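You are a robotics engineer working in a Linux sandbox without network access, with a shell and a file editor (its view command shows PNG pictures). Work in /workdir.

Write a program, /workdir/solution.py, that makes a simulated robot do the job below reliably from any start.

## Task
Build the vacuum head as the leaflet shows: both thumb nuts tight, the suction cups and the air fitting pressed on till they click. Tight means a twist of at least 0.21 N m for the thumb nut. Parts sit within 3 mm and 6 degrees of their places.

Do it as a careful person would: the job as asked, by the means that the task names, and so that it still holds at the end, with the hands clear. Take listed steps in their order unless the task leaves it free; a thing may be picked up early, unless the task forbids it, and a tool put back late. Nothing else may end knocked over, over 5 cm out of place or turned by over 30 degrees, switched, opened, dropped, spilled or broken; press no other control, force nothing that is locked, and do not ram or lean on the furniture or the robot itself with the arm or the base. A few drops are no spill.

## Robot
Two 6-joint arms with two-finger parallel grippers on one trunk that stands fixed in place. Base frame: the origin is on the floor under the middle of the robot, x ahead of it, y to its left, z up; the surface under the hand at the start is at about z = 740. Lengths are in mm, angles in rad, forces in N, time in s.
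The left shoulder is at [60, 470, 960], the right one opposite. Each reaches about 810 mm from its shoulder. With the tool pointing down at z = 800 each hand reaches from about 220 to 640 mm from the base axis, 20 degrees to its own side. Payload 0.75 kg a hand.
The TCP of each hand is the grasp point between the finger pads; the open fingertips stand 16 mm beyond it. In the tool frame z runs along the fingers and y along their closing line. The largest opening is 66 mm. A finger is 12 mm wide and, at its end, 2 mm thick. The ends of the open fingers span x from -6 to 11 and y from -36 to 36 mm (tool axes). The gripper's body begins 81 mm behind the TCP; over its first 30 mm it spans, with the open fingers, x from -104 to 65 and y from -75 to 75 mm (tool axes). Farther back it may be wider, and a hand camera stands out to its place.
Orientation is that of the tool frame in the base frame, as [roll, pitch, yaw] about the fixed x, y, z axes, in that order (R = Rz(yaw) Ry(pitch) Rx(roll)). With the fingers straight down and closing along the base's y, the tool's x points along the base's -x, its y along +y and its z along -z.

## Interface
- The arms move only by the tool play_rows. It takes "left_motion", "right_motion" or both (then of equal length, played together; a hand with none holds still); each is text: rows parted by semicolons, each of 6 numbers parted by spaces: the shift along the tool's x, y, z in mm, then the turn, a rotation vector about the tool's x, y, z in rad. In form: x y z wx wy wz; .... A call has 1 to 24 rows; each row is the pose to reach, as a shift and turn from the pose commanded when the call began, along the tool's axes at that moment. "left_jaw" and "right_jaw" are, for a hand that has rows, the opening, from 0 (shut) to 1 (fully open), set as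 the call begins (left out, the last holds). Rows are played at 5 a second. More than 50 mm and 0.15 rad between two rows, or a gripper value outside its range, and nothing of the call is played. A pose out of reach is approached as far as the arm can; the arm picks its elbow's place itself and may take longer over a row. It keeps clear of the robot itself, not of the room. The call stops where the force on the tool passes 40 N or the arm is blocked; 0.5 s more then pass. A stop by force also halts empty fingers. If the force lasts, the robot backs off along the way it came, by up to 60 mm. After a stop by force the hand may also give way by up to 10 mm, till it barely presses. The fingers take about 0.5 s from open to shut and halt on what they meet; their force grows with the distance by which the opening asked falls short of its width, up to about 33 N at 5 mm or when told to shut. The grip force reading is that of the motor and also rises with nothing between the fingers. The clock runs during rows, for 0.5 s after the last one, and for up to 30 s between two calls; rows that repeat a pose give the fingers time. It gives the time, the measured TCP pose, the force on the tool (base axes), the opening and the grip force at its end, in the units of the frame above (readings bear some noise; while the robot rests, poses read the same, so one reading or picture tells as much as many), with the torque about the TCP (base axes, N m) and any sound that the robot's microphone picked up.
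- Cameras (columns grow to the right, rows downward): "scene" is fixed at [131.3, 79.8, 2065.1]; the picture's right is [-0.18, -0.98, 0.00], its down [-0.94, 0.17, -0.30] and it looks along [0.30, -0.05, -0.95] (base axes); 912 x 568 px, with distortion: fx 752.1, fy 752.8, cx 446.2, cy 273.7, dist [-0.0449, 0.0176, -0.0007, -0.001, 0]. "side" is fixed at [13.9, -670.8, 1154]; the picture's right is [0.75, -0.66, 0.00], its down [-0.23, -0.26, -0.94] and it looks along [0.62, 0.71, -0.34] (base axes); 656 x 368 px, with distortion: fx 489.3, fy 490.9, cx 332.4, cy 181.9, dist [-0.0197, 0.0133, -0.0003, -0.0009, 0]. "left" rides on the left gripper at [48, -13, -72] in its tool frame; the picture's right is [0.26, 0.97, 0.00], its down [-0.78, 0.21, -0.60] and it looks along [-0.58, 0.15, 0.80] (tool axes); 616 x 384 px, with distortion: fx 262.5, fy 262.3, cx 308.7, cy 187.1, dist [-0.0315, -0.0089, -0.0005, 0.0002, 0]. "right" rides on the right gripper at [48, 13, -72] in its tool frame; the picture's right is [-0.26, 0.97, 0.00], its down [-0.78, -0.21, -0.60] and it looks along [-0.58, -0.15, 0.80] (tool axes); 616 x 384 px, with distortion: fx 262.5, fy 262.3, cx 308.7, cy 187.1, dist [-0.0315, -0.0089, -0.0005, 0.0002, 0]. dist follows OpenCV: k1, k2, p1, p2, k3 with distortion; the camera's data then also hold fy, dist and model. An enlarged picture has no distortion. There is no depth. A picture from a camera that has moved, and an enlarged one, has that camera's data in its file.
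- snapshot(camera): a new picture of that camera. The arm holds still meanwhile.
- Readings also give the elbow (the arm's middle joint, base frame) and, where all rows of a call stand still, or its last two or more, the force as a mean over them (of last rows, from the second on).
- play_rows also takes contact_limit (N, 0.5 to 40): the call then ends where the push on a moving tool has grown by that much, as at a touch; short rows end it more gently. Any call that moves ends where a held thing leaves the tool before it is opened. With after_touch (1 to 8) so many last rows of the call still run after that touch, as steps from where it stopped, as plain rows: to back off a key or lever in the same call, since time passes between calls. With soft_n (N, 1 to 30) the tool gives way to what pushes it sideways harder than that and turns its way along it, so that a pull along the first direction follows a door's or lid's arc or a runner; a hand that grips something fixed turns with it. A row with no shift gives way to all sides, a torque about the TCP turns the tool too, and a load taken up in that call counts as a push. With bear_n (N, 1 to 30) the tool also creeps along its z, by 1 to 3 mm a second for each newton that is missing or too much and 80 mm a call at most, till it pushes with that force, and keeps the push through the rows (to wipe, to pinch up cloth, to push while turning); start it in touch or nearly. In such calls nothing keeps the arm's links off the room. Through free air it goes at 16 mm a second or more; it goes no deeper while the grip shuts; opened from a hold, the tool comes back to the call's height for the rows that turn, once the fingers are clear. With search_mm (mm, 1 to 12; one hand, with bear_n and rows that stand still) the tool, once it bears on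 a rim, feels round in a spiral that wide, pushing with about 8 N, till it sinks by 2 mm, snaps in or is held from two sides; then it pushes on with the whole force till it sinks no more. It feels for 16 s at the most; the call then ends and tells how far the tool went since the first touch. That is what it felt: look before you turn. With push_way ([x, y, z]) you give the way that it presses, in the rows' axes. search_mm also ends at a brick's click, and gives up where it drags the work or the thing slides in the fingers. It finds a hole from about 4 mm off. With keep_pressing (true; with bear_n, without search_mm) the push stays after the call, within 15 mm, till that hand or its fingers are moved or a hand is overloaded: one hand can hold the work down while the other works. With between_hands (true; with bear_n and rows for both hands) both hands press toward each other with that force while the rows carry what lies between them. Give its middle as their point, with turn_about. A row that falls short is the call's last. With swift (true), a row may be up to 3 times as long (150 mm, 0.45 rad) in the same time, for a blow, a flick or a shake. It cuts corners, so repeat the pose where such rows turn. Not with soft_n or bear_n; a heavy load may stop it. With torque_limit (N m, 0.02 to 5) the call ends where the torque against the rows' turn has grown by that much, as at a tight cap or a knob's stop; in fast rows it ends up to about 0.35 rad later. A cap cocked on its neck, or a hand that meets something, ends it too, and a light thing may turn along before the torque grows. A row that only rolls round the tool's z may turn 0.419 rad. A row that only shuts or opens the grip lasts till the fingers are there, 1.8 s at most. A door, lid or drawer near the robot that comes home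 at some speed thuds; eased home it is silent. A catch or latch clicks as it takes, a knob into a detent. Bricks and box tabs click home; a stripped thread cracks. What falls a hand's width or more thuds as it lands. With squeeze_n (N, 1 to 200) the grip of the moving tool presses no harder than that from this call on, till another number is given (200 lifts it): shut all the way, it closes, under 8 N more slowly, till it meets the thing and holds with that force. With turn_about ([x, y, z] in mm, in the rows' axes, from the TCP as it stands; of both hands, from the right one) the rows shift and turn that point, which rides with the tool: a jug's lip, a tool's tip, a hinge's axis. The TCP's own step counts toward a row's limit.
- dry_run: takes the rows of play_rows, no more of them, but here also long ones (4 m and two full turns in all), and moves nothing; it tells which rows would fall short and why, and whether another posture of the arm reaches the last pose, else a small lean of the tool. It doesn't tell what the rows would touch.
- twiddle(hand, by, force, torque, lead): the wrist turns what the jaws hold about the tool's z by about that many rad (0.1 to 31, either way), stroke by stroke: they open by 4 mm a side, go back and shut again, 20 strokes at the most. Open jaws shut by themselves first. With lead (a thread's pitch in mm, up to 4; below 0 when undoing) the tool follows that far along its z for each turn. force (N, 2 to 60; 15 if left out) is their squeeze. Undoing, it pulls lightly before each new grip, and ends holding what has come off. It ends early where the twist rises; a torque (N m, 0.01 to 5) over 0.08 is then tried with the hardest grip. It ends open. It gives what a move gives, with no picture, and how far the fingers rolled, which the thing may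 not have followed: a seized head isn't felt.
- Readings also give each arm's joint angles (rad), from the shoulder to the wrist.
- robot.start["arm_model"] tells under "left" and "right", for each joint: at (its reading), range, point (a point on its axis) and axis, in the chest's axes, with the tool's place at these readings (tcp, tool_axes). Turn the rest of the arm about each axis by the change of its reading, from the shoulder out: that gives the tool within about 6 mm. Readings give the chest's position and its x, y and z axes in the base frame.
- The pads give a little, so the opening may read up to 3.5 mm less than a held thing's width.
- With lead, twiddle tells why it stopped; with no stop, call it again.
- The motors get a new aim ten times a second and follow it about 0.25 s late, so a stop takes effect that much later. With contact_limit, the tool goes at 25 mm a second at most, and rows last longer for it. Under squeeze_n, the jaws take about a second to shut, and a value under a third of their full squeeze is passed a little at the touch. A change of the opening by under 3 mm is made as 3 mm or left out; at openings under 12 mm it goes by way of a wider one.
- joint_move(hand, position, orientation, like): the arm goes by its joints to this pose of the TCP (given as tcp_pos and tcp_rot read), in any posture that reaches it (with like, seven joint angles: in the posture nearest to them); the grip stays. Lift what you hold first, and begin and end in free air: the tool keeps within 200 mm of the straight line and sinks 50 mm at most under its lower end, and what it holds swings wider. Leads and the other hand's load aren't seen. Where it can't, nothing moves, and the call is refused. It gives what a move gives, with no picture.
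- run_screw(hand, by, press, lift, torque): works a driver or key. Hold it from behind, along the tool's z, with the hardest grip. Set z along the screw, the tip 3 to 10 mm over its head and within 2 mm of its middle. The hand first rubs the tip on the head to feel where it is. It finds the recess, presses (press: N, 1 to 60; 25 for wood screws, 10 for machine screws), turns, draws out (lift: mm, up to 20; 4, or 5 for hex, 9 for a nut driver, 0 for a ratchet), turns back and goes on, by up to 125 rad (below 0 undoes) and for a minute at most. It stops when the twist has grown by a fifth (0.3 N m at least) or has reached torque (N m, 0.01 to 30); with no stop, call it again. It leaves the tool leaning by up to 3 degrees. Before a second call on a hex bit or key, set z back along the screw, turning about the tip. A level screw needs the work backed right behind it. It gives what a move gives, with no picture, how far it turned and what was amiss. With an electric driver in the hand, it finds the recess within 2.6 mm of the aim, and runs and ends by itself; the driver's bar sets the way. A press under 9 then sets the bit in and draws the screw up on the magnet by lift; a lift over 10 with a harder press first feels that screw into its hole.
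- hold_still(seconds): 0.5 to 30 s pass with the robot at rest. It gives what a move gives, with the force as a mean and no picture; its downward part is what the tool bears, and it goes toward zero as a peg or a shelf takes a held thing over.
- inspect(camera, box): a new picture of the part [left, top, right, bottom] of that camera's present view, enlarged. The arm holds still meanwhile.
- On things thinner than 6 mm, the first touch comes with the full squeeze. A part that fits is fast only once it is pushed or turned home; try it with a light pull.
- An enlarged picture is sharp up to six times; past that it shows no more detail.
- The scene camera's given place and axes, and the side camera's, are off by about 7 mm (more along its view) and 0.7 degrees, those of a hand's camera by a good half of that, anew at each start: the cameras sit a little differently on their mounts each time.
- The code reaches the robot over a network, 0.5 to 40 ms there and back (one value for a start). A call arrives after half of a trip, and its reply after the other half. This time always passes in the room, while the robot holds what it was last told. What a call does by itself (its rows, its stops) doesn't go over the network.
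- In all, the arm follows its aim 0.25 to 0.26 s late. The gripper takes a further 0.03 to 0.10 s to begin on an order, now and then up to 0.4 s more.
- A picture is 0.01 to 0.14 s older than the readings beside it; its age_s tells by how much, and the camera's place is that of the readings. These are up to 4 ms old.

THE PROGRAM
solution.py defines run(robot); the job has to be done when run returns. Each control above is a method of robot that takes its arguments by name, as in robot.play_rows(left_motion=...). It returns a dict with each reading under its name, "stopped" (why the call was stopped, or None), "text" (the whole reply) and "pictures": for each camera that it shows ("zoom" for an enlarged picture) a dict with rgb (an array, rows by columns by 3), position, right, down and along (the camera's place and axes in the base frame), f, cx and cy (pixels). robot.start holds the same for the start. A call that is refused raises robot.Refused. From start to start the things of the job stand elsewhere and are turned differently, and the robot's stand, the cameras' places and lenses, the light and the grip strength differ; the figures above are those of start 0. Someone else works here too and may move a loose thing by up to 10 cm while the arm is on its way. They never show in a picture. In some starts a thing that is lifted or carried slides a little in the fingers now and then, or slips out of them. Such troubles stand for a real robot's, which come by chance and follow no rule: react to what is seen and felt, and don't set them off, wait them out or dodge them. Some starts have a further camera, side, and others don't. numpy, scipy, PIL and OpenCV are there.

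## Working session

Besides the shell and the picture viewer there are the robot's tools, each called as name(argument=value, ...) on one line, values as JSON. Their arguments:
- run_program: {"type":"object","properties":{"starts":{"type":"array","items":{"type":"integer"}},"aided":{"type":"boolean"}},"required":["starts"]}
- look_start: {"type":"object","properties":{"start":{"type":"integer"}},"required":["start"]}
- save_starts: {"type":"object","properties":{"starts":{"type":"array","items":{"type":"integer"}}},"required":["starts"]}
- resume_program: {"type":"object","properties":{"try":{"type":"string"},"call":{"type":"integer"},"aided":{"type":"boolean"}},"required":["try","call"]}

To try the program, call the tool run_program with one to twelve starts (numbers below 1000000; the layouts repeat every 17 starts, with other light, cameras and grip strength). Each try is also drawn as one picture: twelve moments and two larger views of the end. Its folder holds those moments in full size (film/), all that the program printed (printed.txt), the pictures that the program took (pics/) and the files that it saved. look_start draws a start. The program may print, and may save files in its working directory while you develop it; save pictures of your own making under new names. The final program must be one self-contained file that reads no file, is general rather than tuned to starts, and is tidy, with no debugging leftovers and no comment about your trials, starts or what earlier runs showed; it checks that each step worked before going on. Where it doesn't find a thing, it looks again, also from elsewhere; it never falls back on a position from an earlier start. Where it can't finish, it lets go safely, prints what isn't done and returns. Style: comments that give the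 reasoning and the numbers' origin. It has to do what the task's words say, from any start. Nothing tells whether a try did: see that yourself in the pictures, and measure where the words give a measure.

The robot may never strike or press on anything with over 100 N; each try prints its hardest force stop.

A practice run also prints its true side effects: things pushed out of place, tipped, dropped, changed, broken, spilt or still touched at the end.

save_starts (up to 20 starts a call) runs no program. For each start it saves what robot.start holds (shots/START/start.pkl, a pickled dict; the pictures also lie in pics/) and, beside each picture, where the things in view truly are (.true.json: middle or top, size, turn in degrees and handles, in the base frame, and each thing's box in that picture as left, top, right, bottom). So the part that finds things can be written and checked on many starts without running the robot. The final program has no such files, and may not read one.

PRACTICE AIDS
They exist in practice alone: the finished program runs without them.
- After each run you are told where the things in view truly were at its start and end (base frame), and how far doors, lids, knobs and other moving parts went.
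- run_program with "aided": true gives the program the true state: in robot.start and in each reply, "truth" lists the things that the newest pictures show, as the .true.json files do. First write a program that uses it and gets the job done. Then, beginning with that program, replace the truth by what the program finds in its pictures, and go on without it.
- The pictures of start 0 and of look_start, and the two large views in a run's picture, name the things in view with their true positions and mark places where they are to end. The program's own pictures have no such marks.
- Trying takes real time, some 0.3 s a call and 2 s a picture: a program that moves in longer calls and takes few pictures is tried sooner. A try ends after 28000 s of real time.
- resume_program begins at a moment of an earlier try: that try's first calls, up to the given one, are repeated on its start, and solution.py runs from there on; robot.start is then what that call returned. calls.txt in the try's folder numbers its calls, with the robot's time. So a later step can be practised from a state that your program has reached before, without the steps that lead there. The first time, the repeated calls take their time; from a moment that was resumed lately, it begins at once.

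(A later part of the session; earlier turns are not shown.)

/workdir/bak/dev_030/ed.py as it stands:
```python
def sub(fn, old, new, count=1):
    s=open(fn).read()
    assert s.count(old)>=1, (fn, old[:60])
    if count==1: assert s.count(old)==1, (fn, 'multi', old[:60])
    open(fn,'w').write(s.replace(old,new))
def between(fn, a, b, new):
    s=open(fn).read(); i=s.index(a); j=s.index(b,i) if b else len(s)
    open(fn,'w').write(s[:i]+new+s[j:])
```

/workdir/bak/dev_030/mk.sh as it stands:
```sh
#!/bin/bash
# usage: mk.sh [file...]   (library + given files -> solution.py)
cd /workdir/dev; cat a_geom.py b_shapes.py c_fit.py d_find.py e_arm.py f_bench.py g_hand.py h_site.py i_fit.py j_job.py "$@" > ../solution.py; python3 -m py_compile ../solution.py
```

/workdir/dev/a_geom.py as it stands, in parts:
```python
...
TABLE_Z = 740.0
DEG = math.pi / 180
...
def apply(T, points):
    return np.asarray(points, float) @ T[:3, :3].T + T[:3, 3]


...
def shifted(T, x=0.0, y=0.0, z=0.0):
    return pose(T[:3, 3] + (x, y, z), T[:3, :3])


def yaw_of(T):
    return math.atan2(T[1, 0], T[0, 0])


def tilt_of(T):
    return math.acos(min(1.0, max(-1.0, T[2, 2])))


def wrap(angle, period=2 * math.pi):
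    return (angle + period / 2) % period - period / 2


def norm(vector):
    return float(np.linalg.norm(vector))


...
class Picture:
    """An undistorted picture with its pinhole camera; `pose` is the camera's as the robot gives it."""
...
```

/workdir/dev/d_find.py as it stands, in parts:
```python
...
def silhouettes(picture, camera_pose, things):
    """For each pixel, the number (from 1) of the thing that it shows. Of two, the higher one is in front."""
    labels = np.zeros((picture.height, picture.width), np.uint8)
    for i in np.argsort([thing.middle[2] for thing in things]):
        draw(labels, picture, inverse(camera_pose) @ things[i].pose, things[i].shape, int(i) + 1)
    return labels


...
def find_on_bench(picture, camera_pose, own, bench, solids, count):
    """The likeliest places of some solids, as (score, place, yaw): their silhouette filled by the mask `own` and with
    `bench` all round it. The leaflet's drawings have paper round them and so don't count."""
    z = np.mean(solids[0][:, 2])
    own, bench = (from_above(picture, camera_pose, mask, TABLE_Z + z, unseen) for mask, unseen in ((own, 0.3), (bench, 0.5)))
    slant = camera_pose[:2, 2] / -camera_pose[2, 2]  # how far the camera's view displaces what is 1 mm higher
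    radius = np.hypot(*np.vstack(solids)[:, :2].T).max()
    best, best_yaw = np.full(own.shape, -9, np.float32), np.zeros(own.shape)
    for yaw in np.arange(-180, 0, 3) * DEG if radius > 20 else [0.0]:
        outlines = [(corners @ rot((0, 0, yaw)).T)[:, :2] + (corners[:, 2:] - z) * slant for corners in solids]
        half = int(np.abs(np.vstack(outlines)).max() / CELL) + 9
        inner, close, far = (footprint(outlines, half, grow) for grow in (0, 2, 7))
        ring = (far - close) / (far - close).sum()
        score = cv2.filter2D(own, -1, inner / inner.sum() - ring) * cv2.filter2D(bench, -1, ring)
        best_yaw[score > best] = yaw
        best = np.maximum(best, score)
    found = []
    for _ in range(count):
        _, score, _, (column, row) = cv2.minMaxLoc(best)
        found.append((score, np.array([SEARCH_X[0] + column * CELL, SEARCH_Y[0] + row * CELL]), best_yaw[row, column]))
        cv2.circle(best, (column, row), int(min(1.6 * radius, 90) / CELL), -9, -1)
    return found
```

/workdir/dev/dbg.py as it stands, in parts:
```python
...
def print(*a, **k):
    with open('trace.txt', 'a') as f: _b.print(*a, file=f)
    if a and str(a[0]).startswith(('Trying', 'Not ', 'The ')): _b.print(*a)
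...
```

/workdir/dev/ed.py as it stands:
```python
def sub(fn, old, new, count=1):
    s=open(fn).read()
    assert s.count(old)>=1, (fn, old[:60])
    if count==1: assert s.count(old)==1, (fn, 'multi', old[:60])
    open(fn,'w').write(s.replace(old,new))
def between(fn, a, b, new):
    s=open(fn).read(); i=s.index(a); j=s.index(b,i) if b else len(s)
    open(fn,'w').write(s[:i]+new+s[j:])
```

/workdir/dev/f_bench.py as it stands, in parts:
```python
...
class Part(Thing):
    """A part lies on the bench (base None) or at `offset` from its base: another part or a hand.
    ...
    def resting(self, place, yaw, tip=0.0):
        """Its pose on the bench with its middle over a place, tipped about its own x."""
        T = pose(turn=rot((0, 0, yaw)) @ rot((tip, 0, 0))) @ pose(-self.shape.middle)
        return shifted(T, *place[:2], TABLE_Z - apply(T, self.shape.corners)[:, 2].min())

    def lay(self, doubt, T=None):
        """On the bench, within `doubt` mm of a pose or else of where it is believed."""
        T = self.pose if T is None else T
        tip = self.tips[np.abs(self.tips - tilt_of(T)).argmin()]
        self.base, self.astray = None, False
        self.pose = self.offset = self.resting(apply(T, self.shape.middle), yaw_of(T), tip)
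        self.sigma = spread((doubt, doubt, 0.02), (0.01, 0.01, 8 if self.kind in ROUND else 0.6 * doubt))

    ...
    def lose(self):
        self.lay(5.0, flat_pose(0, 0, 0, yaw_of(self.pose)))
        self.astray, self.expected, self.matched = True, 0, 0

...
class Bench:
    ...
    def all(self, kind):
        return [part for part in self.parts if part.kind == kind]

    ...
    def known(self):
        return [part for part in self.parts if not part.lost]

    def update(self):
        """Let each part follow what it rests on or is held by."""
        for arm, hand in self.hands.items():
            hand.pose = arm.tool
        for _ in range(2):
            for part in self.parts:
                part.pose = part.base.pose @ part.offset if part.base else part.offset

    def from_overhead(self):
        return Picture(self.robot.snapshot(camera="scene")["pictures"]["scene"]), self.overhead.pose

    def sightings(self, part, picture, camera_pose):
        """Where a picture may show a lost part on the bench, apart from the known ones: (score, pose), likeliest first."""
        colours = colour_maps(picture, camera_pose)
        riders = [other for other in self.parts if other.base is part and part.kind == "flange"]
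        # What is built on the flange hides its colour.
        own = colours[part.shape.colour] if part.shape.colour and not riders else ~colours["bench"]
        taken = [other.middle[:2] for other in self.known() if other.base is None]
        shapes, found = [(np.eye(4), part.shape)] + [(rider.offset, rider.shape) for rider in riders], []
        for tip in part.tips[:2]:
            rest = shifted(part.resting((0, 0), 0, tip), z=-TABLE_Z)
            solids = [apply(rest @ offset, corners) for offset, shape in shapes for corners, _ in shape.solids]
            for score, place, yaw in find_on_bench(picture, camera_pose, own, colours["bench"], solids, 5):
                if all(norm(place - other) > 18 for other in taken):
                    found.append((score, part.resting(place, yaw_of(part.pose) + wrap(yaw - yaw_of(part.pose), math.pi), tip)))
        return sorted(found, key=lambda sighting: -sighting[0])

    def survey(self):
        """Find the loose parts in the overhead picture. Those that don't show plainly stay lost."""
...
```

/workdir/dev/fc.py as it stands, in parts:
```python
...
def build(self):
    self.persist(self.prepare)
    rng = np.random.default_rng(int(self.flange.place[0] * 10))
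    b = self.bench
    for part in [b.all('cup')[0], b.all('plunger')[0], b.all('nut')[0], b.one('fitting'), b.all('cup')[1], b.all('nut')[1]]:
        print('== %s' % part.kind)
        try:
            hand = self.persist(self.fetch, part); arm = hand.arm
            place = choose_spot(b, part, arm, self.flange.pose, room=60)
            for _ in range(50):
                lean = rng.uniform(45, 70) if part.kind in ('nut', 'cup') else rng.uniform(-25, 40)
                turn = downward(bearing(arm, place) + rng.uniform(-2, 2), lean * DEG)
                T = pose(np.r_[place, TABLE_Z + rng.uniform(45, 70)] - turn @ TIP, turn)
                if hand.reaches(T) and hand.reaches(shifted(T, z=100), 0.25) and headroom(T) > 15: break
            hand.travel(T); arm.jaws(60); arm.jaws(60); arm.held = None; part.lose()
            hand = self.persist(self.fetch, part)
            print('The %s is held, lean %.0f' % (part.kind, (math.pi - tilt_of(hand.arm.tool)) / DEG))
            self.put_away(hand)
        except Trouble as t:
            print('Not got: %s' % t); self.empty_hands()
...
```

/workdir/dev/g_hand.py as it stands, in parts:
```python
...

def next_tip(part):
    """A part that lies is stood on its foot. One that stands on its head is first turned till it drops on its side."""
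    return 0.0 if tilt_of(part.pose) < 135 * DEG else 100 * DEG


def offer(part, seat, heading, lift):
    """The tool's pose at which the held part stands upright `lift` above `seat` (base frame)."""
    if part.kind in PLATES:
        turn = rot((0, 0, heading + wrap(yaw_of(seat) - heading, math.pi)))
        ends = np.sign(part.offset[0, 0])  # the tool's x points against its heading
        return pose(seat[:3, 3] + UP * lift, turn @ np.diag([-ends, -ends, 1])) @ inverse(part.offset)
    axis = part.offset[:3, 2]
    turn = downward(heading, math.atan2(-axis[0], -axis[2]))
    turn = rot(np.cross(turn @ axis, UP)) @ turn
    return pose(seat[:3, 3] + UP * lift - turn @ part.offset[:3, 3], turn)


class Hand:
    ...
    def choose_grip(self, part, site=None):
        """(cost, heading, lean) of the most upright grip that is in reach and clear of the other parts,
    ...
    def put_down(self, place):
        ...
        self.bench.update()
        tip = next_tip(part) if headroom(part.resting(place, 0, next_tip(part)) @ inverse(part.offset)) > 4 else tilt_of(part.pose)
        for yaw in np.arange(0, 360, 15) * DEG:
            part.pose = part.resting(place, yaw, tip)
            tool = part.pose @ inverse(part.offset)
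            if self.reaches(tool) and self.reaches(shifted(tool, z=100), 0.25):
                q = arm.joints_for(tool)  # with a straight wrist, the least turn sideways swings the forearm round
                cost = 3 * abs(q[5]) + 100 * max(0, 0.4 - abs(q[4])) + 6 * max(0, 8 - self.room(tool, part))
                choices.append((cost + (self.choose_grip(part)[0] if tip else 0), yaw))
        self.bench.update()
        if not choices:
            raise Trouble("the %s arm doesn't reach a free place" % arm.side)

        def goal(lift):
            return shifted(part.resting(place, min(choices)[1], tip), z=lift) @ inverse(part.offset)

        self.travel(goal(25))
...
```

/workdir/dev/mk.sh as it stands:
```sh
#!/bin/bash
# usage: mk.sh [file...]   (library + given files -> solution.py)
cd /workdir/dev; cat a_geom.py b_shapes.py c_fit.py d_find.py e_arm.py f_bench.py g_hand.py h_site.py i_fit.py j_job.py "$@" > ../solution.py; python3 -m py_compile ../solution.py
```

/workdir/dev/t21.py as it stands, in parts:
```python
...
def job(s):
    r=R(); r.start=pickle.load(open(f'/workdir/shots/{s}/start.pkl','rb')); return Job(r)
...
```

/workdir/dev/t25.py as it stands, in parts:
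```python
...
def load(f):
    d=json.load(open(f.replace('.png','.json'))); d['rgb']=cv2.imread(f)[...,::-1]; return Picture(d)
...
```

```bash
cd /workdir/dev; cat t21.py; cat t31.py; cat t30.py
```

```text
import pickle,sys,json,glob
exec(''.join(open('/workdir/dev/'+f).read() for f in 'a_geom.py b_shapes.py c_fit.py d_find.py e_arm.py f_bench.py g_hand.py h_site.py i_fit.py j_job.py'.split()))
np.set_printoptions(precision=2,suppress=True,linewidth=200)
class R: pass
def job(s):
    r=R(); r.start=pickle.load(open(f'/workdir/shots/{s}/start.pkl','rb')); return Job(r)
if __name__=='__main__':
    j=job(16); A=j.left.arm
    print(A.limits, A.points, A.home_pose)
    p=Part('keeper',flat_pose(670,207,740,-98*DEG))
    radial=bearing(A,p.place); heading=radial+wrap(yaw_of(p.pose)+math.pi/2-radial,math.pi); ahead=rot((0,0,heading))[:,0]
    for lean in range(20,70,5):
        turn=downward(heading,lean*DEG); T=pose(p.place+ahead*35+UP*6-turn@TIP,turn)
        print(lean, norm(apply(T,(0,0,-200))-A.shoulder), A.joints_for(T,bend=0.1), A.joints_for(backed(T,50),bend=.1))
    for s in range(37):
        for f in glob.glob(f'/workdir/shots/{s}/pics/*.true.json'):
            for x in json.load(open(f))['things']:
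                if x['name'][:4] not in('flan','guid','keep','air ','bras','suct','thum','plun'): print(s,x)
from replay import *
rows=[]
for r in sorted(glob.glob('/workdir/runs/030*')):
    fs=sorted(glob.glob(r+'/L*.pkl')); D=[pickle.load(open(f,'rb')) for f in fs]
    for i,d in enumerate(D):
        nx=next((e for e in D[i+1:] if e['side']==d['side']),None)
        if nx is None or d['pre']['seen_at'] is None: continue
        dq=np.abs(nx['pre']['seen_at']-d['pre']['seen_at']); c=difference(d['tool'],d['pre']['tool'])
        rows.append((dq[3]+dq[4],norm(c[:3]),norm(c[3:])/DEG,fs[i]))
R=np.array([r[:3] for r in rows])
for a,b in ((0,.2),(.2,.4),(.4,.6),(.6,.8),(.8,1),(1,1.3),(1.3,9)):
    m=(R[:,0]>=a)&(R[:,0]<b)
    if m.any(): print(a,b,m.sum(),np.percentile(R[m,1],[50,90,100]),np.percentile(R[m,2],[50,90,100]))
pickle.dump([r for r in rows if r[0]>0.8],open('/tmp/big.pkl','wb'))
from replay import *
for n in (10,11,12):
  for name,doubt,first in (('as is',None,0),('wide',spread(4,1.5),0),('wide+rough',spread(5,3),1)):
    B,A,pre=setup(f'/workdir/runs/032_start109/L{n:03d}.pkl')
    if doubt is not None: A._d=doubt
    if first: A.adrift=True
    r=B.look(A,pre['close']); d=difference(A.tool,pre['tool'])
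    print(n,name,r,d[:3],d[3:]/DEG,' '.join('%s%.2f/%d'%(p.kind[:2],p.support,p.matched) for p in B.parts if p.expected>10))
```

```bash
cd /workdir/dev; python3 - <<'P'
from ed import *
between('g_hand.py','def next_tip(part):','def offer(','''def next_tip(part):
    """A part that lies is stood on its foot; the flat nut drops onto it from up to 40 degrees, so 25 will do.
    One that stands on its head is first turned till it drops on its side."""
    if tilt_of(part.pose) > 135 * DEG:
        return 100 * DEG
    return 25 * DEG if part.fallen and part.kind == "nut" else 0.0


''')
sub('g_hand.py','(self.choose_grip(part)[0] if tip else 0)','(self.choose_grip(part)[0] if part.fallen else 0)')
P
cat > t32.py <<'P'
from t21 import *
j=job(16); b=j.bench
for kind,tip in (('nut',90),('nut',180),('cup',77.3),('cup',180),('plunger',90),('fitting',90)):
  p=b.all(kind)[0]
  out=[]
  for yaw in range(0,360,45):
    p.lay(2.0,p.resting((420,-200),yaw*DEG,tip*DEG)); b.update()
    c=j.right.choose_grip(p)
    out.append('%.0f/%.0f'%(c[0],c[2]/DEG) if c[0]<1e9 else 'x')
  print(kind,tip,out); p.lose()
P
python3 t32.py
```

```text
nut 90 ['-30/-32', '-30/-32', '-30/-32', '-26/-28', '-30/-32', '-30/-32', '-30/-32', '-26/-28']
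nut 180 ['-20/-36', '-20/-36', '-20/-36', '-8/-28', '-20/-36', '-20/-36', '-15/-32', '-8/-28']
cup 77.3 ['-20/40', '-20/40', '-17/-32', '-11/-28', '-20/40', '-20/40', '-17/-32', '-11/-28']
cup 180 ['-19/-36', '-19/-36', '-19/-36', '50/0', '-19/-36', '-19/-36', '-12/-32', '50/0']
plunger 90 ['-20/-32', '-20/-32', '-20/-32', '-13/-28', '-20/-32', '-20/-32', '-20/-32', '-13/-28']
fitting 90 ['-13/-36', '-13/-36', '50/0', '50/0', '-13/-36', '-13/-36', '50/0', '50/0']
```

```bash
cd /workdir/dev; sed -e "s/for part in \[.*\]:/for part in b.all('nut') * 2:/" -e "s/rng.uniform(45, 70) if part.kind/rng.uniform(62, 85) if part.kind/" -e "s/TABLE_Z + rng.uniform(45, 70)/TABLE_Z + rng.uniform(55, 80)/" fc.py > fd.py; cat fd.py | head -16; ./mk.sh dbg.py fd.py
```

```text
# ---- fault injection C: drop round parts and fetch them again
def build(self):
    self.persist(self.prepare)
    rng = np.random.default_rng(int(self.flange.place[0] * 10))
    b = self.bench
    for part in b.all('nut') * 2:
        print('== %s' % part.kind)
        try:
            hand = self.persist(self.fetch, part); arm = hand.arm
            place = choose_spot(b, part, arm, self.flange.pose, room=60)
            for _ in range(50):
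                lean = rng.uniform(62, 85) if part.kind in ('nut', 'cup') else rng.uniform(-25, 40)
                turn = downward(bearing(arm, place) + rng.uniform(-2, 2), lean * DEG)
                T = pose(np.r_[place, TABLE_Z + rng.uniform(55, 80)] - turn @ TIP, turn)
```

run_program(starts=[102,105], aided=true)

```text
start 102: the program ran to its end; ended at 582 s after 420 calls; force stops 0; side effects: none; picture: runs/034_start102/film.png
truly, at the start (base frame, mm): flange plate middle [465.0, 10.0, 769.0], turned -55.0 degrees; guide block middle [480.0, 269.0, 752.0], turned -81.0 degrees; keeper plate middle [614.0, 247.0, 745.0], turned -125.0 degrees; brass plunger middle [623.0, -196.0, 773.0], turned -98.0 degrees; brass plunger middle [618.0, -238.0, 773.0], turned -98.0 degrees; brass plunger middle [612.0, -279.0, 773.0], turned -98.0 degrees; suction cup middle [515.0, -176.0, 751.0], turned -82.0 degrees; suction cup middle [480.0, -262.0, 751.0], turned -75.0 degrees; suction cup middle [522.0, -337.0, 751.0], turned -108.0 degrees; thumb nut middle [443.0, -156.0, 748.0], turned -111.0 degrees; thumb nut middle [393.0, -236.0, 748.0], turned -66.0 degrees; air fitting middle [606.0, -321.0, 766.0], turned -98.0 degrees; plunger holder middle [615.0, -259.0, 750.0], turned -98.0 degrees
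truly, at the end (base frame, mm): flange plate middle [465.0, 10.0, 769.0], turned -55.0 degrees; guide block middle [480.0, 269.0, 752.0], turned -81.0 degrees; keeper plate middle [614.0, 247.0, 745.0], turned -125.0 degrees; brass plunger middle [623.0, -196.0, 773.0], turned -98.0 degrees; brass plunger middle [618.0, -238.0, 773.0], turned -98.0 degrees; brass plunger middle [612.0, -279.0, 773.0], turned -98.0 degrees; suction cup middle [515.0, -176.0, 751.0], turned -82.0 degrees; suction cup middle [480.0, -262.0, 751.0], turned -75.0 degrees; suction cup middle [522.0, -337.0, 751.0], turned -108.0 degrees; thumb nut middle [394.0, -140.0, 748.0], turned -150.0 degrees; thumb nut middle [405.0, -337.0, 748.0], turned -150.0 degrees; air fitting middle [606.0, -321.0, 766.0], turned -98.0 degrees
The nut is held, lean 0
The nut is held, lean 0
Trying again: the nut is not where it was
The nut is held, lean 1
The nut is held, lean 0

start 105: the program ran to its end; ended at 475 s after 341 calls; force stops 0; side effects: none; picture: runs/034_start105/film.png
truly, at the start (base frame, mm): flange plate middle [527.0, 24.0, 769.0], turned -85.0 degrees; guide block middle [433.0, 260.0, 752.0], turned -53.0 degrees; keeper plate middle [601.0, 280.0, 745.0], turned -92.0 degrees; brass plunger middle [574.0, -234.0, 773.0], turned -91.0 degrees; brass plunger middle [573.0, -276.0, 773.0], turned -91.0 degrees; brass plunger middle [573.0, -318.0, 773.0], turned -91.0 degrees; suction cup middle [486.0, -144.0, 751.0], turned -119.0 degrees; suction cup middle [425.0, -279.0, 751.0], turned -53.0 degrees; suction cup middle [474.0, -228.0, 751.0], turned -73.0 degrees; thumb nut middle [359.0, -89.0, 748.0], turned -53.0 degrees; thumb nut middle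 [368.0, -192.0, 748.0], turned -105.0 degrees; air fitting middle [572.0, -360.0, 766.0], turned -91.0 degrees; plunger holder middle [573.0, -297.0, 750.0], turned -91.0 degrees
truly, at the end (base frame, mm): flange plate middle [527.0, 24.0, 769.0], turned -85.0 degrees; guide block middle [433.0, 260.0, 752.0], turned -53.0 degrees; keeper plate middle [601.0, 280.0, 745.0], turned -92.0 degrees; brass plunger middle [574.0, -234.0, 773.0], turned -91.0 degrees; brass plunger middle [573.0, -276.0, 773.0], turned -91.0 degrees; brass plunger middle [573.0, -318.0, 773.0], turned -91.0 degrees; suction cup middle [486.0, -144.0, 751.0], turned -119.0 degrees; suction cup middle [425.0, -279.0, 751.0], turned -53.0 degrees; suction cup middle [474.0, -228.0, 751.0], turned -73.0 degrees; thumb nut middle [401.0, -80.0, 748.0], turned -105.0 degrees; thumb nut middle [301.0, -162.0, 748.0], turned 105.0 degrees; air fitting middle [572.0, -360.0, 766.0], turned -91.0 degrees
The nut is held, lean 0
The nut is held, lean 0
The nut is held, lean 0
The nut is held, lean 7
```

```bash
cd /workdir/runs; for s in 102 105; do grep -v "^  L" 034_start$s/trace.txt | sed -n '/== nut/,$p' | cut -c1-150; done
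```

```text
== nut
   gripped nut by right w 25.8 lean 0
   sightings nut ['0.35 [ 398. -232.] 90', '0.14 [200. 334.] 0', '0.13 [200. 324.] 90']
   choose nut 0.93 [ 408.12 -219.19  754.  ]
   confirm nut True [ 408.07 -219.26  754.  ] -78 tip 90
   find nut True [ 408.07 -219.26  754.  ] -78
   gripped nut by right w 26.2 lean 24
   put down [ 390. -140.]
   gripped nut by right w 25.1 lean 31
   put down [ 400. -140.]
   gripped nut by right w 25.1 lean 0
The nut is held, lean 0
   put down [ 410. -150.]
== nut
   gripped nut by right w 26.1 lean 0
   sightings nut ['0.57 [ 386. -354.] 90', '0.50 [ 390. -348.] 0', '0.14 [200. 334.] 0']
   choose nut 0.94 [ 396.8 -340.1  754. ]
   confirm nut True [ 396.97 -340.06  754.  ] -58 tip 90
   find nut True [ 396.97 -340.06  754.  ] -58
   gripped nut by right w 24.9 lean 20
   put down [ 400. -340.]
   gripped nut by right w 24.9 lean 0
The nut is held, lean 0
   put down [ 400. -350.]
== nut
Trying again: the nut is not where it was
   sightings nut ['0.92 [ 448. -118.] 90', '0.88 [ 450. -112.] 0', '0.14 [200. 334.] 0']
   choose nut 0.99 [ 448.83 -109.81  740.  ]
   confirm nut True [ 448.78 -109.92  740.  ] -0 tip 0
   find nut True [ 448.78 -109.92  740.  ] -0
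   gripped nut by right w 25.1 lean 0
   sightings nut ['0.59 [ 396. -114.] 90', '0.55 [ 396. -124.] 0', '0.14 [200. 334.] 0']
   choose nut 0.95 [ 403.69 -121.04  754.  ]
   confirm nut True [ 403.6  -121.21  754.  ] -90 tip 90
   find nut True [ 403.6  -121.21  754.  ] -90
   gripped nut by right w 24.9 lean 32
   put down [ 400. -140.]
   gripped nut by right w 24.9 lean 0
The nut is held, lean 1
   put down [ 390. -140.]
== nut
   gripped nut by right w 25.1 lean 0
   sightings nut ['0.90 [ 398. -342.] 0', '0.87 [ 398. -348.] 90', '0.14 [200. 334.] 0']
   choose nut 1.00 [ 397.14 -340.19  740.  ]
   confirm nut True [ 397.03 -340.23  740.  ] 2 tip 0
   find nut True [ 397.03 -340.23  740.  ] 2
   gripped nut by right w 26.2 lean 0
The nut is held, lean 0
   put down [ 400. -340.]
== nut
   gripped nut by right w 26.2 lean 1
   sightings nut ['0.95 [ 378. -202.] 0', '0.91 [ 376. -206.] 90', '0.12 [200. 448.] 0']
   choose nut 0.99 [ 377.41 -199.92  740.  ]
   confirm nut True [ 377.38 -199.99  740.  ] 1 tip 0
   find nut True [ 377.38 -199.99  740.  ] 1
   gripped nut by right w 24.8 lean 0
The nut is held, lean 0
   put down [ 370. -190.]
== nut
   gripped nut by right w 24.8 lean 1
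   sightings nut ['0.59 [ 388. -110.] 90', '0.57 [ 386. -104.] 0', '0.12 [200. 448.] 0']
   choose nut 0.95 [376.75 -97.72 754.  ]
   confirm nut True [376.84 -97.67 754.  ] 65 tip 90
   find nut True [376.84 -97.67 754.  ] 65
   gripped nut by right w 24.8 lean 24
   put down [390. -90.]
   gripped nut by right w 25.2 lean 0
The nut is held, lean 0
   put down [390. -90.]
== nut
   gripped nut by right w 24.8 lean 0
   sightings nut ['0.84 [ 338. -118.] 90', '0.72 [ 338. -128.] 0', '0.12 [200. 448.] 0']
   choose nut 0.96 [ 341.95 -136.27  754.  ]
   confirm nut True [ 341.89 -136.38  754.  ] -155 tip 90
   find nut True [ 341.89 -136.38  754.  ] -155
   gripped nut by right w 25.2 lean 36
   put down [ 310. -160.]
   gripped nut by right w 25.8 lean 0
The nut is held, lean 0
   put down [ 300. -160.]
== nut
   gripped nut by right w 26.2 lean 0
   sightings nut ['0.65 [480. -42.] 90', '0.63 [482. -36.] 0', '0.12 [200. 448.] 0']
   choose nut 0.95 [482.11 -34.81 740.  ]
   confirm nut True [481.97 -34.88 740.  ] -6 tip 0
   find nut True [481.97 -34.88 740.  ] -6
   gripped nut by right w 24.8 lean 8
The nut is held, lean 7
   put down [400. -80.]
```

```bash
cd /workdir/runs; for s in 102 105; do grep -v "^  L" 033_start$s/trace.txt | sed -n '/== fitting/,/== cup/p' | cut -c1-170; done; ls 033_start105/pics | grep scene
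```

```text
== fitting
   gripped fitting by right w 14.5 lean 8
   choose fitting 0.00 [63.   -0.07  7.37]
   choose holder 0.95 [ 610.04 -261.83  740.  ]
   confirm holder True [ 610.15 -261.75  740.  ] -98 tip 0
   sightings fitting ['0.75 [ 586. -434.] 0']
   choose fitting 0.86 [ 581.57 -425.27  740.  ]
   confirm fitting True [ 581.44 -425.38  740.  ] 4 tip 0
   find fitting True [ 581.44 -425.38  740.  ] 4
   gripped fitting by right w 14.5 lean 8
The fitting is held, lean 8
   put down [ 580. -430.]
== cup
== fitting
   gripped fitting by right w 14.3 lean 8
   choose fitting 0.00 [63.03  0.    7.97]
   choose holder 0.96 [ 571.86 -297.8   740.  ]
   confirm holder True [ 571.86 -297.76  740.  ] -91 tip 0
   sightings fitting []
   sightings fitting ['0.54 [592. 358.] 0', '0.53 [588. 194.] 0', '0.39 [604.  337.5] 90']
   choose fitting 0.29 [578.51 366.22 748.  ]
   confirm fitting False [  0.   0. 740.] 89 tip 0
   choose fitting 0.33 [589.   219.49 748.  ]
   confirm fitting False [  0.   0. 740.] -2 tip 0
   choose fitting 0.32 [611.54 370.51 748.  ]
   confirm fitting False [  0.   0. 740.] -77 tip 0
   choose fitting 0.00 [420.02  19.25 748.  ]
   confirm fitting False [  0.   0. 740.] -120 tip 0
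   sightings fitting ['0.50 [414.  539.5] 90', '0.49 [592. 356.] 0', '0.41 [422. 550.] 0']
   choose fitting 0.00 [418.02 555.25 748.  ]
   confirm fitting False [  0.   0. 740.] -60 tip 0
   choose fitting 0.35 [593.28 340.09 748.  ]
   confirm fitting False [  0.   0. 740.] 178 tip 0
   choose fitting 0.00 [426.02 547.25 748.  ]
   confirm fitting False [  0.   0. 740.] -60 tip 0
   choose fitting 0.53 [393.43 340.65 748.  ]
   confirm fitting False [  0.   0. 740.] -55 tip 0
   sightings fitting []
   sightings fitting ['0.62 [ 544.  -405.5] 90', '0.45 [ 538. -416.] 0', '0.39 [ 426.  -255.5] 90']
   choose fitting 0.68 [ 533.78 -444.01  748.  ]
   confirm fitting False [  0.   0. 740.] 151 tip 0
   choose fitting 0.79 [ 533.76 -443.69  748.  ]
   confirm fitting True [ 533.74 -443.31  748.  ] 151 tip 90
   find fitting True [ 533.74 -443.31  748.  ] 151
   gripped fitting by right w 14.5 lean 1
   put down [ 490. -450.]
   gripped fitting by right w 14.5 lean 36
   put down [ 470. -450.]
   gripped fitting by right w 14.5 lean 8
The fitting is held, lean 8
   put down [ 470. -450.]
== cup
000_scene.json
000_scene.png
008_scene.json
008_scene.png
083_scene.json
083_scene.png
129_scene.json
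129_scene.png
1342_scene.json
1342_scene.png
1531_scene.json
1531_scene.png
1700_scene.json
1700_scene.png
1718_scene.json
1718_scene.png
1758_scene.json
1758_scene.png
1842_scene.json
1842_scene.png
228_scene.json
228_scene.png
345_scene.json
345_scene.png
```

```bash
cd /workdir/dev; python3 - <<'P'
from ed import *
between('f_bench.py','        # What is built on the flange hides its colour.','        return sorted(found, key','''        # What is built on the flange hides its colour.
        own = colours[part.shape.colour] if part.shape.colour and not riders else ~colours["bench"]
        own = own & (cv2.dilate(silhouettes(picture, camera_pose, self.known()), np.ones((5, 5))) == 0)
        shapes, found = [(np.eye(4), part.shape)] + [(rider.offset, rider.shape) for rider in riders], []
        for tip in part.tips[:2]:
            rest = shifted(part.resting((0, 0), 0, tip), z=-TABLE_Z)
            solids = [apply(rest @ offset, corners) for offset, shape in shapes for corners, _ in shape.solids]
            for score, place, yaw in find_on_bench(picture, camera_pose, own, colours["bench"], solids, 4):
                found.append((score, part.resting(place, yaw_of(part.pose) + wrap(yaw - yaw_of(part.pose), math.pi), tip)))
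''')
sub('d_find.py','np.arange(-180, 0, 3) * DEG if radius > 20 else [0.0]','np.arange(-180, 0, 3 if radius > 25 else 20) * DEG')
P
ls ../shots | tr '\n' ' '; grep -l survey t*.py; cat replay.py
```

```text
0 1 10 11 12 13 14 15 16 17 18 19 2 20 21 22 23 24 25 26 27 28 29 3 30 31 32 33 34 35 36 4 5 6 7 8 9 # replay.py RUN n... : rerun saved looks with the present code
import sys,glob,time,types; sys.path.insert(0,'/workdir/dev')
from vu import *; G=lib('a_geom','b_shapes','c_fit','d_find','e_arm','f_bench'); globals().update(G)
np.set_printoptions(precision=2,suppress=True,linewidth=200)
class FA:
    def doubt(s): return s._d
    def correct(s,T): s.tool=T
    def listen(s,r): pass
def setup(fn):
    d=pickle.load(open(fn,'rb')); K=d['K']; pre=d['pre']
    data=dict(rgb=d['rgb'],f=K[0,0],fy=K[1,1],cx=K[0,2],cy=K[1,2],right=[1,0,0],down=[0,1,0],along=[0,0,1],position=[0,0,0])
    rob=types.SimpleNamespace(snapshot=lambda camera:{'pictures':{camera:data}},inspect=lambda **k:{'pictures':{'zoom':data}})
    A,O=FA(),FA(); A.side=d['side']; A.tool=O.tool=pre['tool']; O.tool=pose((0,0,2000)); A._d=pre['doubt']; A.seen_at=pre['seen_at']; A.adrift=pre.get('adrift',A.seen_at is None); A.mount=d['mount']; A.width=d['width']; A.held=None
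    B=Bench.__new__(Bench); B.robot=rob; B.hands={a:Thing('hand',a.tool) for a in (A,O)}; B.anchored=pre['anchored']; B.overhead=Thing('c',np.eye(4)); B.parts=[Part(k) for k,*_ in pre['parts']]
    for p,(k,off,sig,b) in zip(B.parts,pre['parts']):
        p.offset,p.sigma=off,SEATED if np.allclose(sig,SEATED) else sig; p.base=None if b is None else B.hands[A] if b=='hand' else B.hands[O] if b=='other' else B.parts[b]
        p.astray = b is None and abs(off[0,3])<1
        if b=='hand': A.held=p
    B.update(); return B,A,pre
def rundir(run): return sorted(glob.glob('/workdir/runs/*'))[-1] if run=='-' else glob.glob('/workdir/runs/'+run+'*')[0]
if __name__=='__main__':
    ims=[]
    for n in sys.argv[2:]:
        run,n=n.split(':') if ':' in n else (sys.argv[1],n)
        B,A,pre=setup(f'{rundir(run)}/L{int(n):03d}.pkl'); t=time.time(); r=B.look(A,pre['close']); d=difference(A.tool,pre['tool'])
        print(n,r,'%.1fs'%(time.time()-t),d[:3],d[3:]/DEG,' '.join('%s%.2f/%d'%(p.kind[:2],p.support,p.matched) for p in B.parts if p.expected>10),A.held and (A.held.offset[:3,3],A.held.offset[:2,2]/DEG))
        ims.append(overlay(B.view.picture,B.view.edges,1))
    mont(ims,2 if len(ims)<5 else 3)
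```

```bash
cd /workdir/dev; cat > t33.py <<'P'
from t21 import *
import time,types
from multiprocessing import Pool
names={'flange':'flange plate','block':'guide block','keeper':'keeper plate','holder':'plunger holder','nut':'thumb nut','cup':'suction cup'}
def one(s):
    j=job(s); b=j.bench; st=pickle.load(open(f'/workdir/shots/{s}/start.pkl','rb'))
    b.robot=types.SimpleNamespace(snapshot=lambda camera:st)
    t=time.process_time(); b.survey(); t=time.process_time()-t
    tr=json.load(open(glob.glob(f'/workdir/shots/{s}/pics/*scene*.true.json')[0]))['things']
    out=[]
    for p in b.parts:
        if p.kind in names:
            c=[x for x in tr if x['name'].startswith(names[p.kind])]
            d=min([norm(np.array(x.get('middle') or x.get('top'))[:2]-p.place[:2]) for x in c],default=-1)
            out.append('%s:%s'%(p.kind[:2],'LOST' if p.lost else '%.0f'%d))
    pic,cp=b.from_overhead()
    fal=['%s %.2f'%(k,b.sightings(Part(k),pic,cp)[0][0]) for k in ('nut','cup','plunger','fitting')]
    return s,'%.1fs'%t,' '.join(out),fal
with Pool(4) as P:
    for r in P.imap(one,range(37)): print(*r)
P
nproc; time python3 t33.py
```

```text
2multiprocessing.pool.RemoteTraceback: 
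"""
Traceback (most recent call last):
  File "/workdir/dev/t33.py", line 14, in one
    d=min([norm(np.array(x.get('middle') or x.get('top'))[:2]-p.place[:2]) for x in c],default=-1)
                ~~~~~~~~~~~~~~~~~~~~~~~~~~~~~~~~~~~~~~~~~^^^^
IndexError: too many indices for array: array is 0-dimensional, but 1 were indexed
"""

The above exception was the direct cause of the following exception:

Traceback (most recent call last):
  File "/workdir/dev/t33.py", line 20, in <module>
    for r in P.imap(one,range(37)): print(*r)
             ~~~~~~^^^^^^^^^^^^^^^
IndexError: too many indices for array: array is 0-dimensional, but 1 were indexed

real	0m11.116s
user	0m21.715s
sys	0m0.160s
```

```bash
cd /workdir/dev; head -c 700 ../shots/3/pics/*scene*.true.json
```

```text
{"time_s": 0.0, "things": [{"name": "flange plate", "centre": [527.0, 24.0, 769.0], "size": [192.0, 112.0, 58.0], "yaw": -85.0, "tilt": 0, "foot_top_z": [740.0, 798.0], "box": [390, 179, 509, 246]}, {"name": "guide block", "centre": [433.0, 260.0, 752.0], "size": [188.0, 44.0, 24.0], "yaw": -53.0, "tilt": 0, "foot_top_z": [740.0, 764.0], "box": [273, 246, 371, 355]}, {"name": "keeper plate", "centre": [601.0, 280.0, 745.0], "size": [188.0, 30.0, 10.0], "yaw": -92.0, "tilt": 0, "foot_top_z": [740.0, 750.0], "box": [233, 187, 347, 229]}, {"name": "brass plunger", "centre": [574.0, -234.0, 773.0], "size": [16.0, 16.0, 58.0], "yaw": -91.0, "tilt": 0, "foot_top_z": [744.0, 802.0], "box": [587, 13
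```

```bash
cd /workdir/dev; sed -i "s/x.get('middle') or x.get('top')/x['centre']/; s/Pool(4)/Pool(2)/" t33.py; time python3 t33.py
```

```text
0 5.6s fl:LOST bl:31 ke:33 ho:-1 nu:28 nu:LOST cu:28 cu:LOST cu:LOST ['nut 0.13', 'cup 0.48', 'plunger 0.01', 'fitting 0.83']
1 5.7s fl:35 bl:LOST ke:36 ho:35 nu:28 nu:29 cu:31 cu:31 cu:31 ['nut 0.06', 'cup 0.10', 'plunger 0.02', 'fitting 0.80']
2 5.6s fl:LOST bl:15 ke:17 ho:20 nu:17 nu:LOST cu:19 cu:19 cu:18 ['nut 0.66', 'cup 0.16', 'plunger 0.14', 'fitting 0.64']
3 6.0s fl:26 bl:25 ke:26 ho:LOST nu:25 nu:24 cu:25 cu:25 cu:LOST ['nut 0.07', 'cup 0.06', 'plunger 0.14', 'fitting 0.83']
4 6.0s fl:12 bl:LOST ke:10 ho:14 nu:15 nu:13 cu:14 cu:16 cu:13 ['nut 0.14', 'cup 0.14', 'plunger 0.17', 'fitting 0.78']
5 5.6s fl:17 bl:15 ke:37 ho:20 nu:15 nu:14 cu:18 cu:16 cu:16 ['nut 0.04', 'cup 0.02', 'plunger 0.01', 'fitting 0.80']
6 6.3s fl:LOST bl:4 ke:5 ho:3 nu:2 nu:3 cu:3 cu:3 cu:2 ['nut 0.13', 'cup 0.13', 'plunger 0.13', 'fitting 0.68']
7 5.7s fl:LOST bl:6 ke:7 ho:7 nu:8 nu:7 cu:7 cu:7 cu:LOST ['nut 0.09', 'cup 0.59', 'plunger 0.07', 'fitting 0.79']
8 5.6s fl:14 bl:13 ke:14 ho:13 nu:14 nu:14 cu:13 cu:13 cu:14 ['nut 0.07', 'cup 0.04', 'plunger 0.02', 'fitting 0.78']
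9 6.2s fl:14 bl:15 ke:14 ho:14 nu:17 nu:16 cu:17 cu:16 cu:16 ['nut 0.15', 'cup 0.14', 'plunger 0.15', 'fitting 0.74']
10 6.1s fl:22 bl:LOST ke:LOST ho:-1 nu:22 nu:20 cu:21 cu:21 cu:20 ['nut 0.15', 'cup 0.15', 'plunger 0.14', 'fitting 0.57']
11 5.6s fl:8 bl:LOST ke:11 ho:7 nu:7 nu:9 cu:8 cu:7 cu:8 ['nut 0.12', 'cup 0.10', 'plunger 0.11', 'fitting 0.78']
12 5.7s fl:16 bl:15 ke:14 ho:17 nu:16 nu:16 cu:17 cu:16 cu:LOST ['nut 0.24', 'cup 0.34', 'plunger 0.25', 'fitting 0.70']
13 5.8s fl:8 bl:8 ke:9 ho:9 nu:8 nu:8 cu:9 cu:8 cu:8 ['nut 0.14', 'cup 0.15', 'plunger 0.17', 'fitting 0.70']
14 5.9s fl:LOST bl:8 ke:8 ho:7 nu:9 nu:8 cu:8 cu:8 cu:8 ['nut 0.13', 'cup 0.14', 'plunger 0.17', 'fitting 0.79']
15 5.7s fl:7 bl:4 ke:2 ho:11 nu:9 nu:9 cu:8 cu:8 cu:10 ['nut 0.22', 'cup 0.25', 'plunger 0.20', 'fitting 0.71']
16 5.9s fl:LOST bl:9 ke:11 ho:8 nu:4 nu:3 cu:5 cu:5 cu:5 ['nut 0.16', 'cup 0.16', 'plunger 0.16', 'fitting 0.74']
17 5.8s fl:LOST bl:8 ke:12 ho:10 nu:7 nu:7 cu:9 cu:8 cu:LOST ['nut 0.10', 'cup 0.57', 'plunger 0.11', 'fitting 0.84']
18 5.7s fl:LOST bl:LOST ke:7 ho:LOST nu:7 nu:8 cu:9 cu:11 cu:LOST ['nut 0.07', 'cup 0.51', 'plunger 0.19', 'fitting 0.80']
19 5.9s fl:27 bl:23 ke:25 ho:32 nu:28 nu:LOST cu:29 cu:30 cu:29 ['nut 0.39', 'cup 0.11', 'plunger 0.12', 'fitting 0.68']
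20 5.7s fl:LOST bl:LOST ke:17 ho:14 nu:12 nu:12 cu:12 cu:14 cu:13 ['nut 0.08', 'cup 0.05', 'plunger 0.01', 'fitting 0.75']
21 5.4s fl:28 bl:22 ke:24 ho:33 nu:32 nu:LOST cu:29 cu:28 cu:LOST ['nut 0.54', 'cup 0.52', 'plunger 0.01', 'fitting 0.72']
22 5.6s fl:LOST bl:LOST ke:4 ho:LOST nu:5 nu:4 cu:5 cu:5 cu:5 ['nut 0.13', 'cup 0.07', 'plunger 0.19', 'fitting 0.81']
23 5.5s fl:17 bl:16 ke:17 ho:18 nu:17 nu:17 cu:18 cu:21 cu:18 ['nut 0.14', 'cup 0.14', 'plunger 0.14', 'fitting 0.71']
24 5.6s fl:13 bl:LOST ke:21 ho:9 nu:11 nu:10 cu:9 cu:9 cu:9 ['nut 0.07', 'cup 0.08', 'plunger 0.05', 'fitting 0.75']
25 5.4s fl:20 bl:17 ke:15 ho:16 nu:16 nu:19 cu:17 cu:17 cu:16 ['nut 0.07', 'cup 0.06', 'plunger 0.01', 'fitting 0.85']
26 5.8s fl:LOST bl:24 ke:25 ho:38 nu:31 nu:35 cu:35 cu:LOST cu:LOST ['nut 0.05', 'cup 0.60', 'plunger 0.01', 'fitting 0.86']
27 5.8s fl:6 bl:6 ke:6 ho:6 nu:6 nu:6 cu:7 cu:7 cu:7 ['nut 0.14', 'cup 0.16', 'plunger 0.17', 'fitting 0.47']
28 5.8s fl:LOST bl:LOST ke:LOST ho:4 nu:7 nu:6 cu:5 cu:7 cu:4 ['nut 0.12', 'cup 0.05', 'plunger 0.01', 'fitting 0.80']
29 5.8s fl:16 bl:LOST ke:18 ho:LOST nu:15 nu:14 cu:15 cu:14 cu:9 ['nut 0.15', 'cup 0.16', 'plunger 0.19', 'fitting 0.79']
30 5.9s fl:13 bl:12 ke:12 ho:15 nu:14 nu:15 cu:14 cu:14 cu:14 ['nut 0.11', 'cup 0.11', 'plunger 0.12', 'fitting 0.81']
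31 6.0s fl:28 bl:LOST ke:29 ho:23 nu:23 nu:23 cu:22 cu:23 cu:23 ['nut 0.07', 'cup 0.09', 'plunger 0.01', 'fitting 0.85']
32 6.0s fl:LOST bl:34 ke:10 ho:11 nu:10 nu:10 cu:10 cu:10 cu:11 ['nut 0.15', 'cup 0.16', 'plunger 0.15', 'fitting 0.53']
33 5.8s fl:LOST bl:LOST ke:27 ho:26 nu:26 nu:26 cu:25 cu:26 cu:25 ['nut 0.03', 'cup 0.03', 'plunger 0.00', 'fitting 0.84']
34 6.1s fl:LOST bl:2 ke:3 ho:3 nu:3 nu:3 cu:4 cu:4 cu:3 ['nut 0.14', 'cup 0.14', 'plunger 0.14', 'fitting 0.71']
35 5.9s fl:LOST bl:LOST ke:9 ho:9 nu:6 nu:6 cu:8 cu:8 cu:8 ['nut 0.15', 'cup 0.16', 'plunger 0.14', 'fitting 0.77']
36 5.7s fl:22 bl:20 ke:22 ho:LOST nu:22 nu:22 cu:24 cu:23 cu:23 ['nut 0.08', 'cup 0.05', 'plunger 0.18', 'fitting 0.75']
real	2m26.097s
user	4m41.730s
sys	0m1.164s
```

```bash
cd /workdir/dev; cat ../runs/030_start102/pics/008_scene.json; ls ../runs/030_start102/pics | grep scene; cat vu.py | head -30
```

```text
{"position": [120.2, 179.1, 2051.2], "right": [-0.4785, -0.8781, 0.0], "down": [-0.8184, 0.4459, -0.3625], "along": [0.3183, -0.1734, -0.932], "f": 752.1, "cx": 446.2, "cy": 273.7, "fy": 752.8, "dist": [-0.0449, 0.0176, -0.0007, -0.001, 0], "model": "radial", "age_s": 0.094}000_scene.json
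000_scene.png
008_scene.json
008_scene.png
083_scene.json
083_scene.png
710_scene.json
710_scene.png
import pickle,cv2,numpy as np
def load(run): return pickle.load(open(f'/workdir/runs/{run}/log.pkl','rb'))
def mont(ims,n,fn='/workdir/m1.png',w=None):
    if w: ims=[cv2.resize(i,(w,int(i.shape[0]*w/i.shape[1])),interpolation=cv2.INTER_AREA) for i in ims]
    H=max(i.shape[0] for i in ims); W=max(i.shape[1] for i in ims)
    out=np.zeros((H*((len(ims)+n-1)//n),W*n,3),np.uint8)
    for k,i in enumerate(ims): out[k//n*H:k//n*H+i.shape[0],k%n*W:k%n*W+i.shape[1]]=i
    cv2.imwrite(fn,out[...,::-1])
def overlay(pic,edges,s=2,crop=None):
    im=cv2.resize(np.clip(pic.rgb,0,255).astype(np.uint8),None,fx=s,fy=s,interpolation=cv2.INTER_CUBIC)
    if edges is not None:
        m=edges.misses()
        for p,t,e in zip(edges.pixels,edges.trust,m):
            c=(255,0,255) if t==0 else (0,255,0) if abs(e)<1 else (255,255,0)
            cv2.circle(im,tuple(np.round(((p+.5)*s-.5)*16).astype(int)),12,c,-1,cv2.LINE_AA,4)
    if crop: im=im[crop[1]*s:crop[3]*s,crop[0]*s:crop[2]*s]
    return im
def lib(*names):
    src=''.join(open(f'/workdir/dev/{n}.py').read() for n in names)
    g={}; exec(compile(src,'lib','exec'),g); return g
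import json
KIND={'flange plate':'flange','guide block':'block','keeper plate':'keeper','brass plunger':'plunger','suction cup':'cup','thumb nut':'nut','air fitting':'fitting','plunger holder':'holder'}
def truth(i):
    s=pickle.load(open(f'/workdir/shots/{i}/start.pkl','rb')); T={}
    for c in s['pictures']:
        for t in json.load(open(f'/workdir/shots/{i}/pics/000_{c}.true.json'))['things']:
            if t['name'] in KIND: T[(t['name'],tuple(t['centre']))]=(KIND[t['name']],t['centre'][0],t['centre'][1],t['foot_top_z'][0],np.radians(t['yaw']))
    return s,list(T.values())
CAL=[2,5,7,10,13,16,21,28]
def true_things(i,g):
```

```bash
cd /workdir/dev; cat > t33.py <<'P'
from t21 import *
import time,types,os,re
from multiprocessing import Pool
def one(d):
    s=int(d.split('start')[-1]); j=job(s%17); b=j.bench
    f=d+'/pics/008_scene'
    if not os.path.exists(f+'.png'): return d,
    data=json.load(open(f+'.json')); data['rgb']=cv2.imread(f+'.png')[...,::-1]
    b.overhead.pose=Picture(data).pose
    b.robot=types.SimpleNamespace(snapshot=lambda camera:{'pictures':{'scene':data}})
    sc=[]; sg=b.sightings
    def spy(p,*a):
        r=sg(p,*a); sc.append('%s%.2f'%(p.kind[:2],max(s for s,T in r if tilt_of(T)<DEG))); return r
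    b.sightings=spy
    t=time.process_time(); b.survey(); t=time.process_time()-t
    out=[p.kind for p in b.parts if p.lost]
    pic,cp=b.from_overhead()
    fal=['%s %.2f'%(k[:2],sg(Part(k),pic,cp)[0][0]) for k in ('nut','cup','plunger','fitting','keeper')]
    return s,'%.1fs'%t,' '.join(sc),out,*fal
with Pool(2) as P:
    for r in P.imap(one,sorted(glob.glob('/workdir/runs/030*')+glob.glob('/workdir/runs/028*')+glob.glob('/workdir/runs/026*'))): print(*r)
P
time python3 t33.py
```

```text
10 6.4s fl0.95 bl0.94 ke0.92 ho0.75 nu0.94 nu0.86 cu0.76 cu0.74 cu0.73 [] nu 0.15 cu 0.15 pl 0.14 fi 0.33 ke 0.42
11 6.4s fl0.96 bl0.90 ke0.94 ho0.76 nu0.93 nu0.89 cu0.84 cu0.82 cu0.80 [] nu 0.16 cu 0.16 pl 0.15 fi 0.33 ke 0.47
14 6.0s fl0.97 bl0.92 ke0.95 ho0.77 nu0.91 nu0.89 cu0.86 cu0.84 cu0.83 [] nu 0.13 cu 0.14 pl 0.17 fi 0.33 ke 0.38
15 6.0s fl0.99 bl0.90 ke0.96 ho0.78 nu1.00 nu0.95 cu0.90 cu0.89 cu0.89 [] nu 0.22 cu 0.25 pl 0.20 fi 0.33 ke 0.45
16 5.7s fl1.00 bl0.95 ke0.97 ho0.79 nu0.93 nu0.88 cu0.86 cu0.86 cu0.85 [] nu 0.16 cu 0.16 pl 0.16 fi 0.34 ke 0.43
18 5.9s fl0.93 bl0.90 ke0.88 ho0.75 nu0.80 nu0.78 cu0.79 cu0.79 cu0.78 [] nu 0.07 cu 0.05 pl 0.01 fi 0.32 ke 0.45
19 5.9s fl0.95 bl0.89 ke0.89 ho0.72 nu0.89 nu0.79 cu0.77 cu0.74 cu0.71 [] nu 0.15 cu 0.15 pl 0.13 fi 0.32 ke 0.50
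30 6.0s fl0.96 bl0.87 ke0.90 ho0.78 nu0.91 nu0.86 cu0.83 cu0.78 cu0.77 [] nu 0.14 cu 0.15 pl 0.13 fi 0.33 ke 0.44
6 5.9s fl0.95 bl0.95 ke0.91 ho0.76 nu0.92 nu0.92 cu0.87 cu0.85 cu0.84 [] nu 0.13 cu 0.13 pl 0.13 fi 0.33 ke 0.40
9 5.9s fl0.97 bl0.90 ke0.93 ho0.77 nu0.92 nu0.85 cu0.87 cu0.86 cu0.85 [] nu 0.15 cu 0.16 pl 0.15 fi 0.33 ke 0.44
40 5.8s fl0.95 bl0.95 ke0.94 ho0.75 nu0.92 nu0.90 cu0.83 cu0.80 cu0.78 [] nu 0.15 cu 0.16 pl 0.14 fi 0.33 ke 0.45
41 6.1s fl0.97 bl0.94 ke0.93 ho0.76 nu0.98 nu0.95 cu0.86 cu0.85 cu0.84 [] nu 0.13 cu 0.16 pl 0.14 fi 0.34 ke 0.44
42 5.9s fl0.94 bl0.92 ke0.92 ho0.78 nu0.95 nu0.90 cu0.85 cu0.83 cu0.81 [] nu 0.17 cu 0.17 pl 0.17 fi 0.34 ke 0.43
43 6.0s fl0.97 bl0.95 ke0.97 ho0.78 nu0.92 nu0.89 cu0.89 cu0.86 cu0.86 [] nu 0.08 cu 0.10 pl 0.02 fi 0.33 ke 0.36
102 6.1s fl0.98 bl0.94 ke0.95 ho0.76 nu0.94 nu0.90 cu0.78 cu0.76 cu0.76 [] nu 0.15 cu 0.16 pl 0.14 fi 0.32 ke 0.48
103 6.4s fl0.96 bl0.88 ke0.94 ho0.75 nu0.89 nu0.81 cu0.85 cu0.84 cu0.81 [] nu 0.13 cu 0.14 pl 0.14 fi 0.34 ke 0.45
104 5.9s fl0.97 bl0.92 ke0.97 ho0.75 nu0.95 nu0.90 cu0.82 cu0.81 cu0.79 [] nu 0.13 cu 0.13 pl 0.14 fi 0.40 ke 0.35
105 6.2s fl0.97 bl0.97 ke0.96 ho0.77 nu0.96 nu0.94 cu0.79 cu0.79 cu0.78 [] nu 0.13 cu 0.13 pl 0.13 fi 0.32 ke 0.39
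106 6.1s fl0.99 bl0.94 ke0.99 ho0.80 nu0.96 nu0.92 cu0.83 cu0.83 cu0.79 [] nu 0.11 cu 0.02 pl 0.01 fi 0.32 ke 0.49
107 6.1s fl0.99 bl0.98 ke0.95 ho0.80 nu0.92 nu0.86 cu0.86 cu0.84 cu0.84 [] nu 0.07 cu 0.08 pl 0.01 fi 0.33 ke 0.46
108 6.1s fl0.97 bl0.96 ke0.94 ho0.74 nu0.80 nu0.75 cu0.80 cu0.77 cu0.76 [] nu 0.14 cu 0.15 pl 0.13 fi 0.32 ke 0.43
109 6.1s fl0.99 bl0.94 ke0.96 ho0.75 nu0.98 nu0.98 cu0.86 cu0.85 cu0.82 [] nu 0.20 cu 0.26 pl 0.22 fi 0.34 ke 0.41
110 6.0s fl0.98 bl0.89 ke0.96 ho0.79 nu0.97 nu0.90 cu0.87 cu0.85 cu0.83 [] nu 0.17 cu 0.17 pl 0.19 fi 0.34 ke 0.39
real	1m53.613s
user	3m36.:00s
sys	0m1.169s
```

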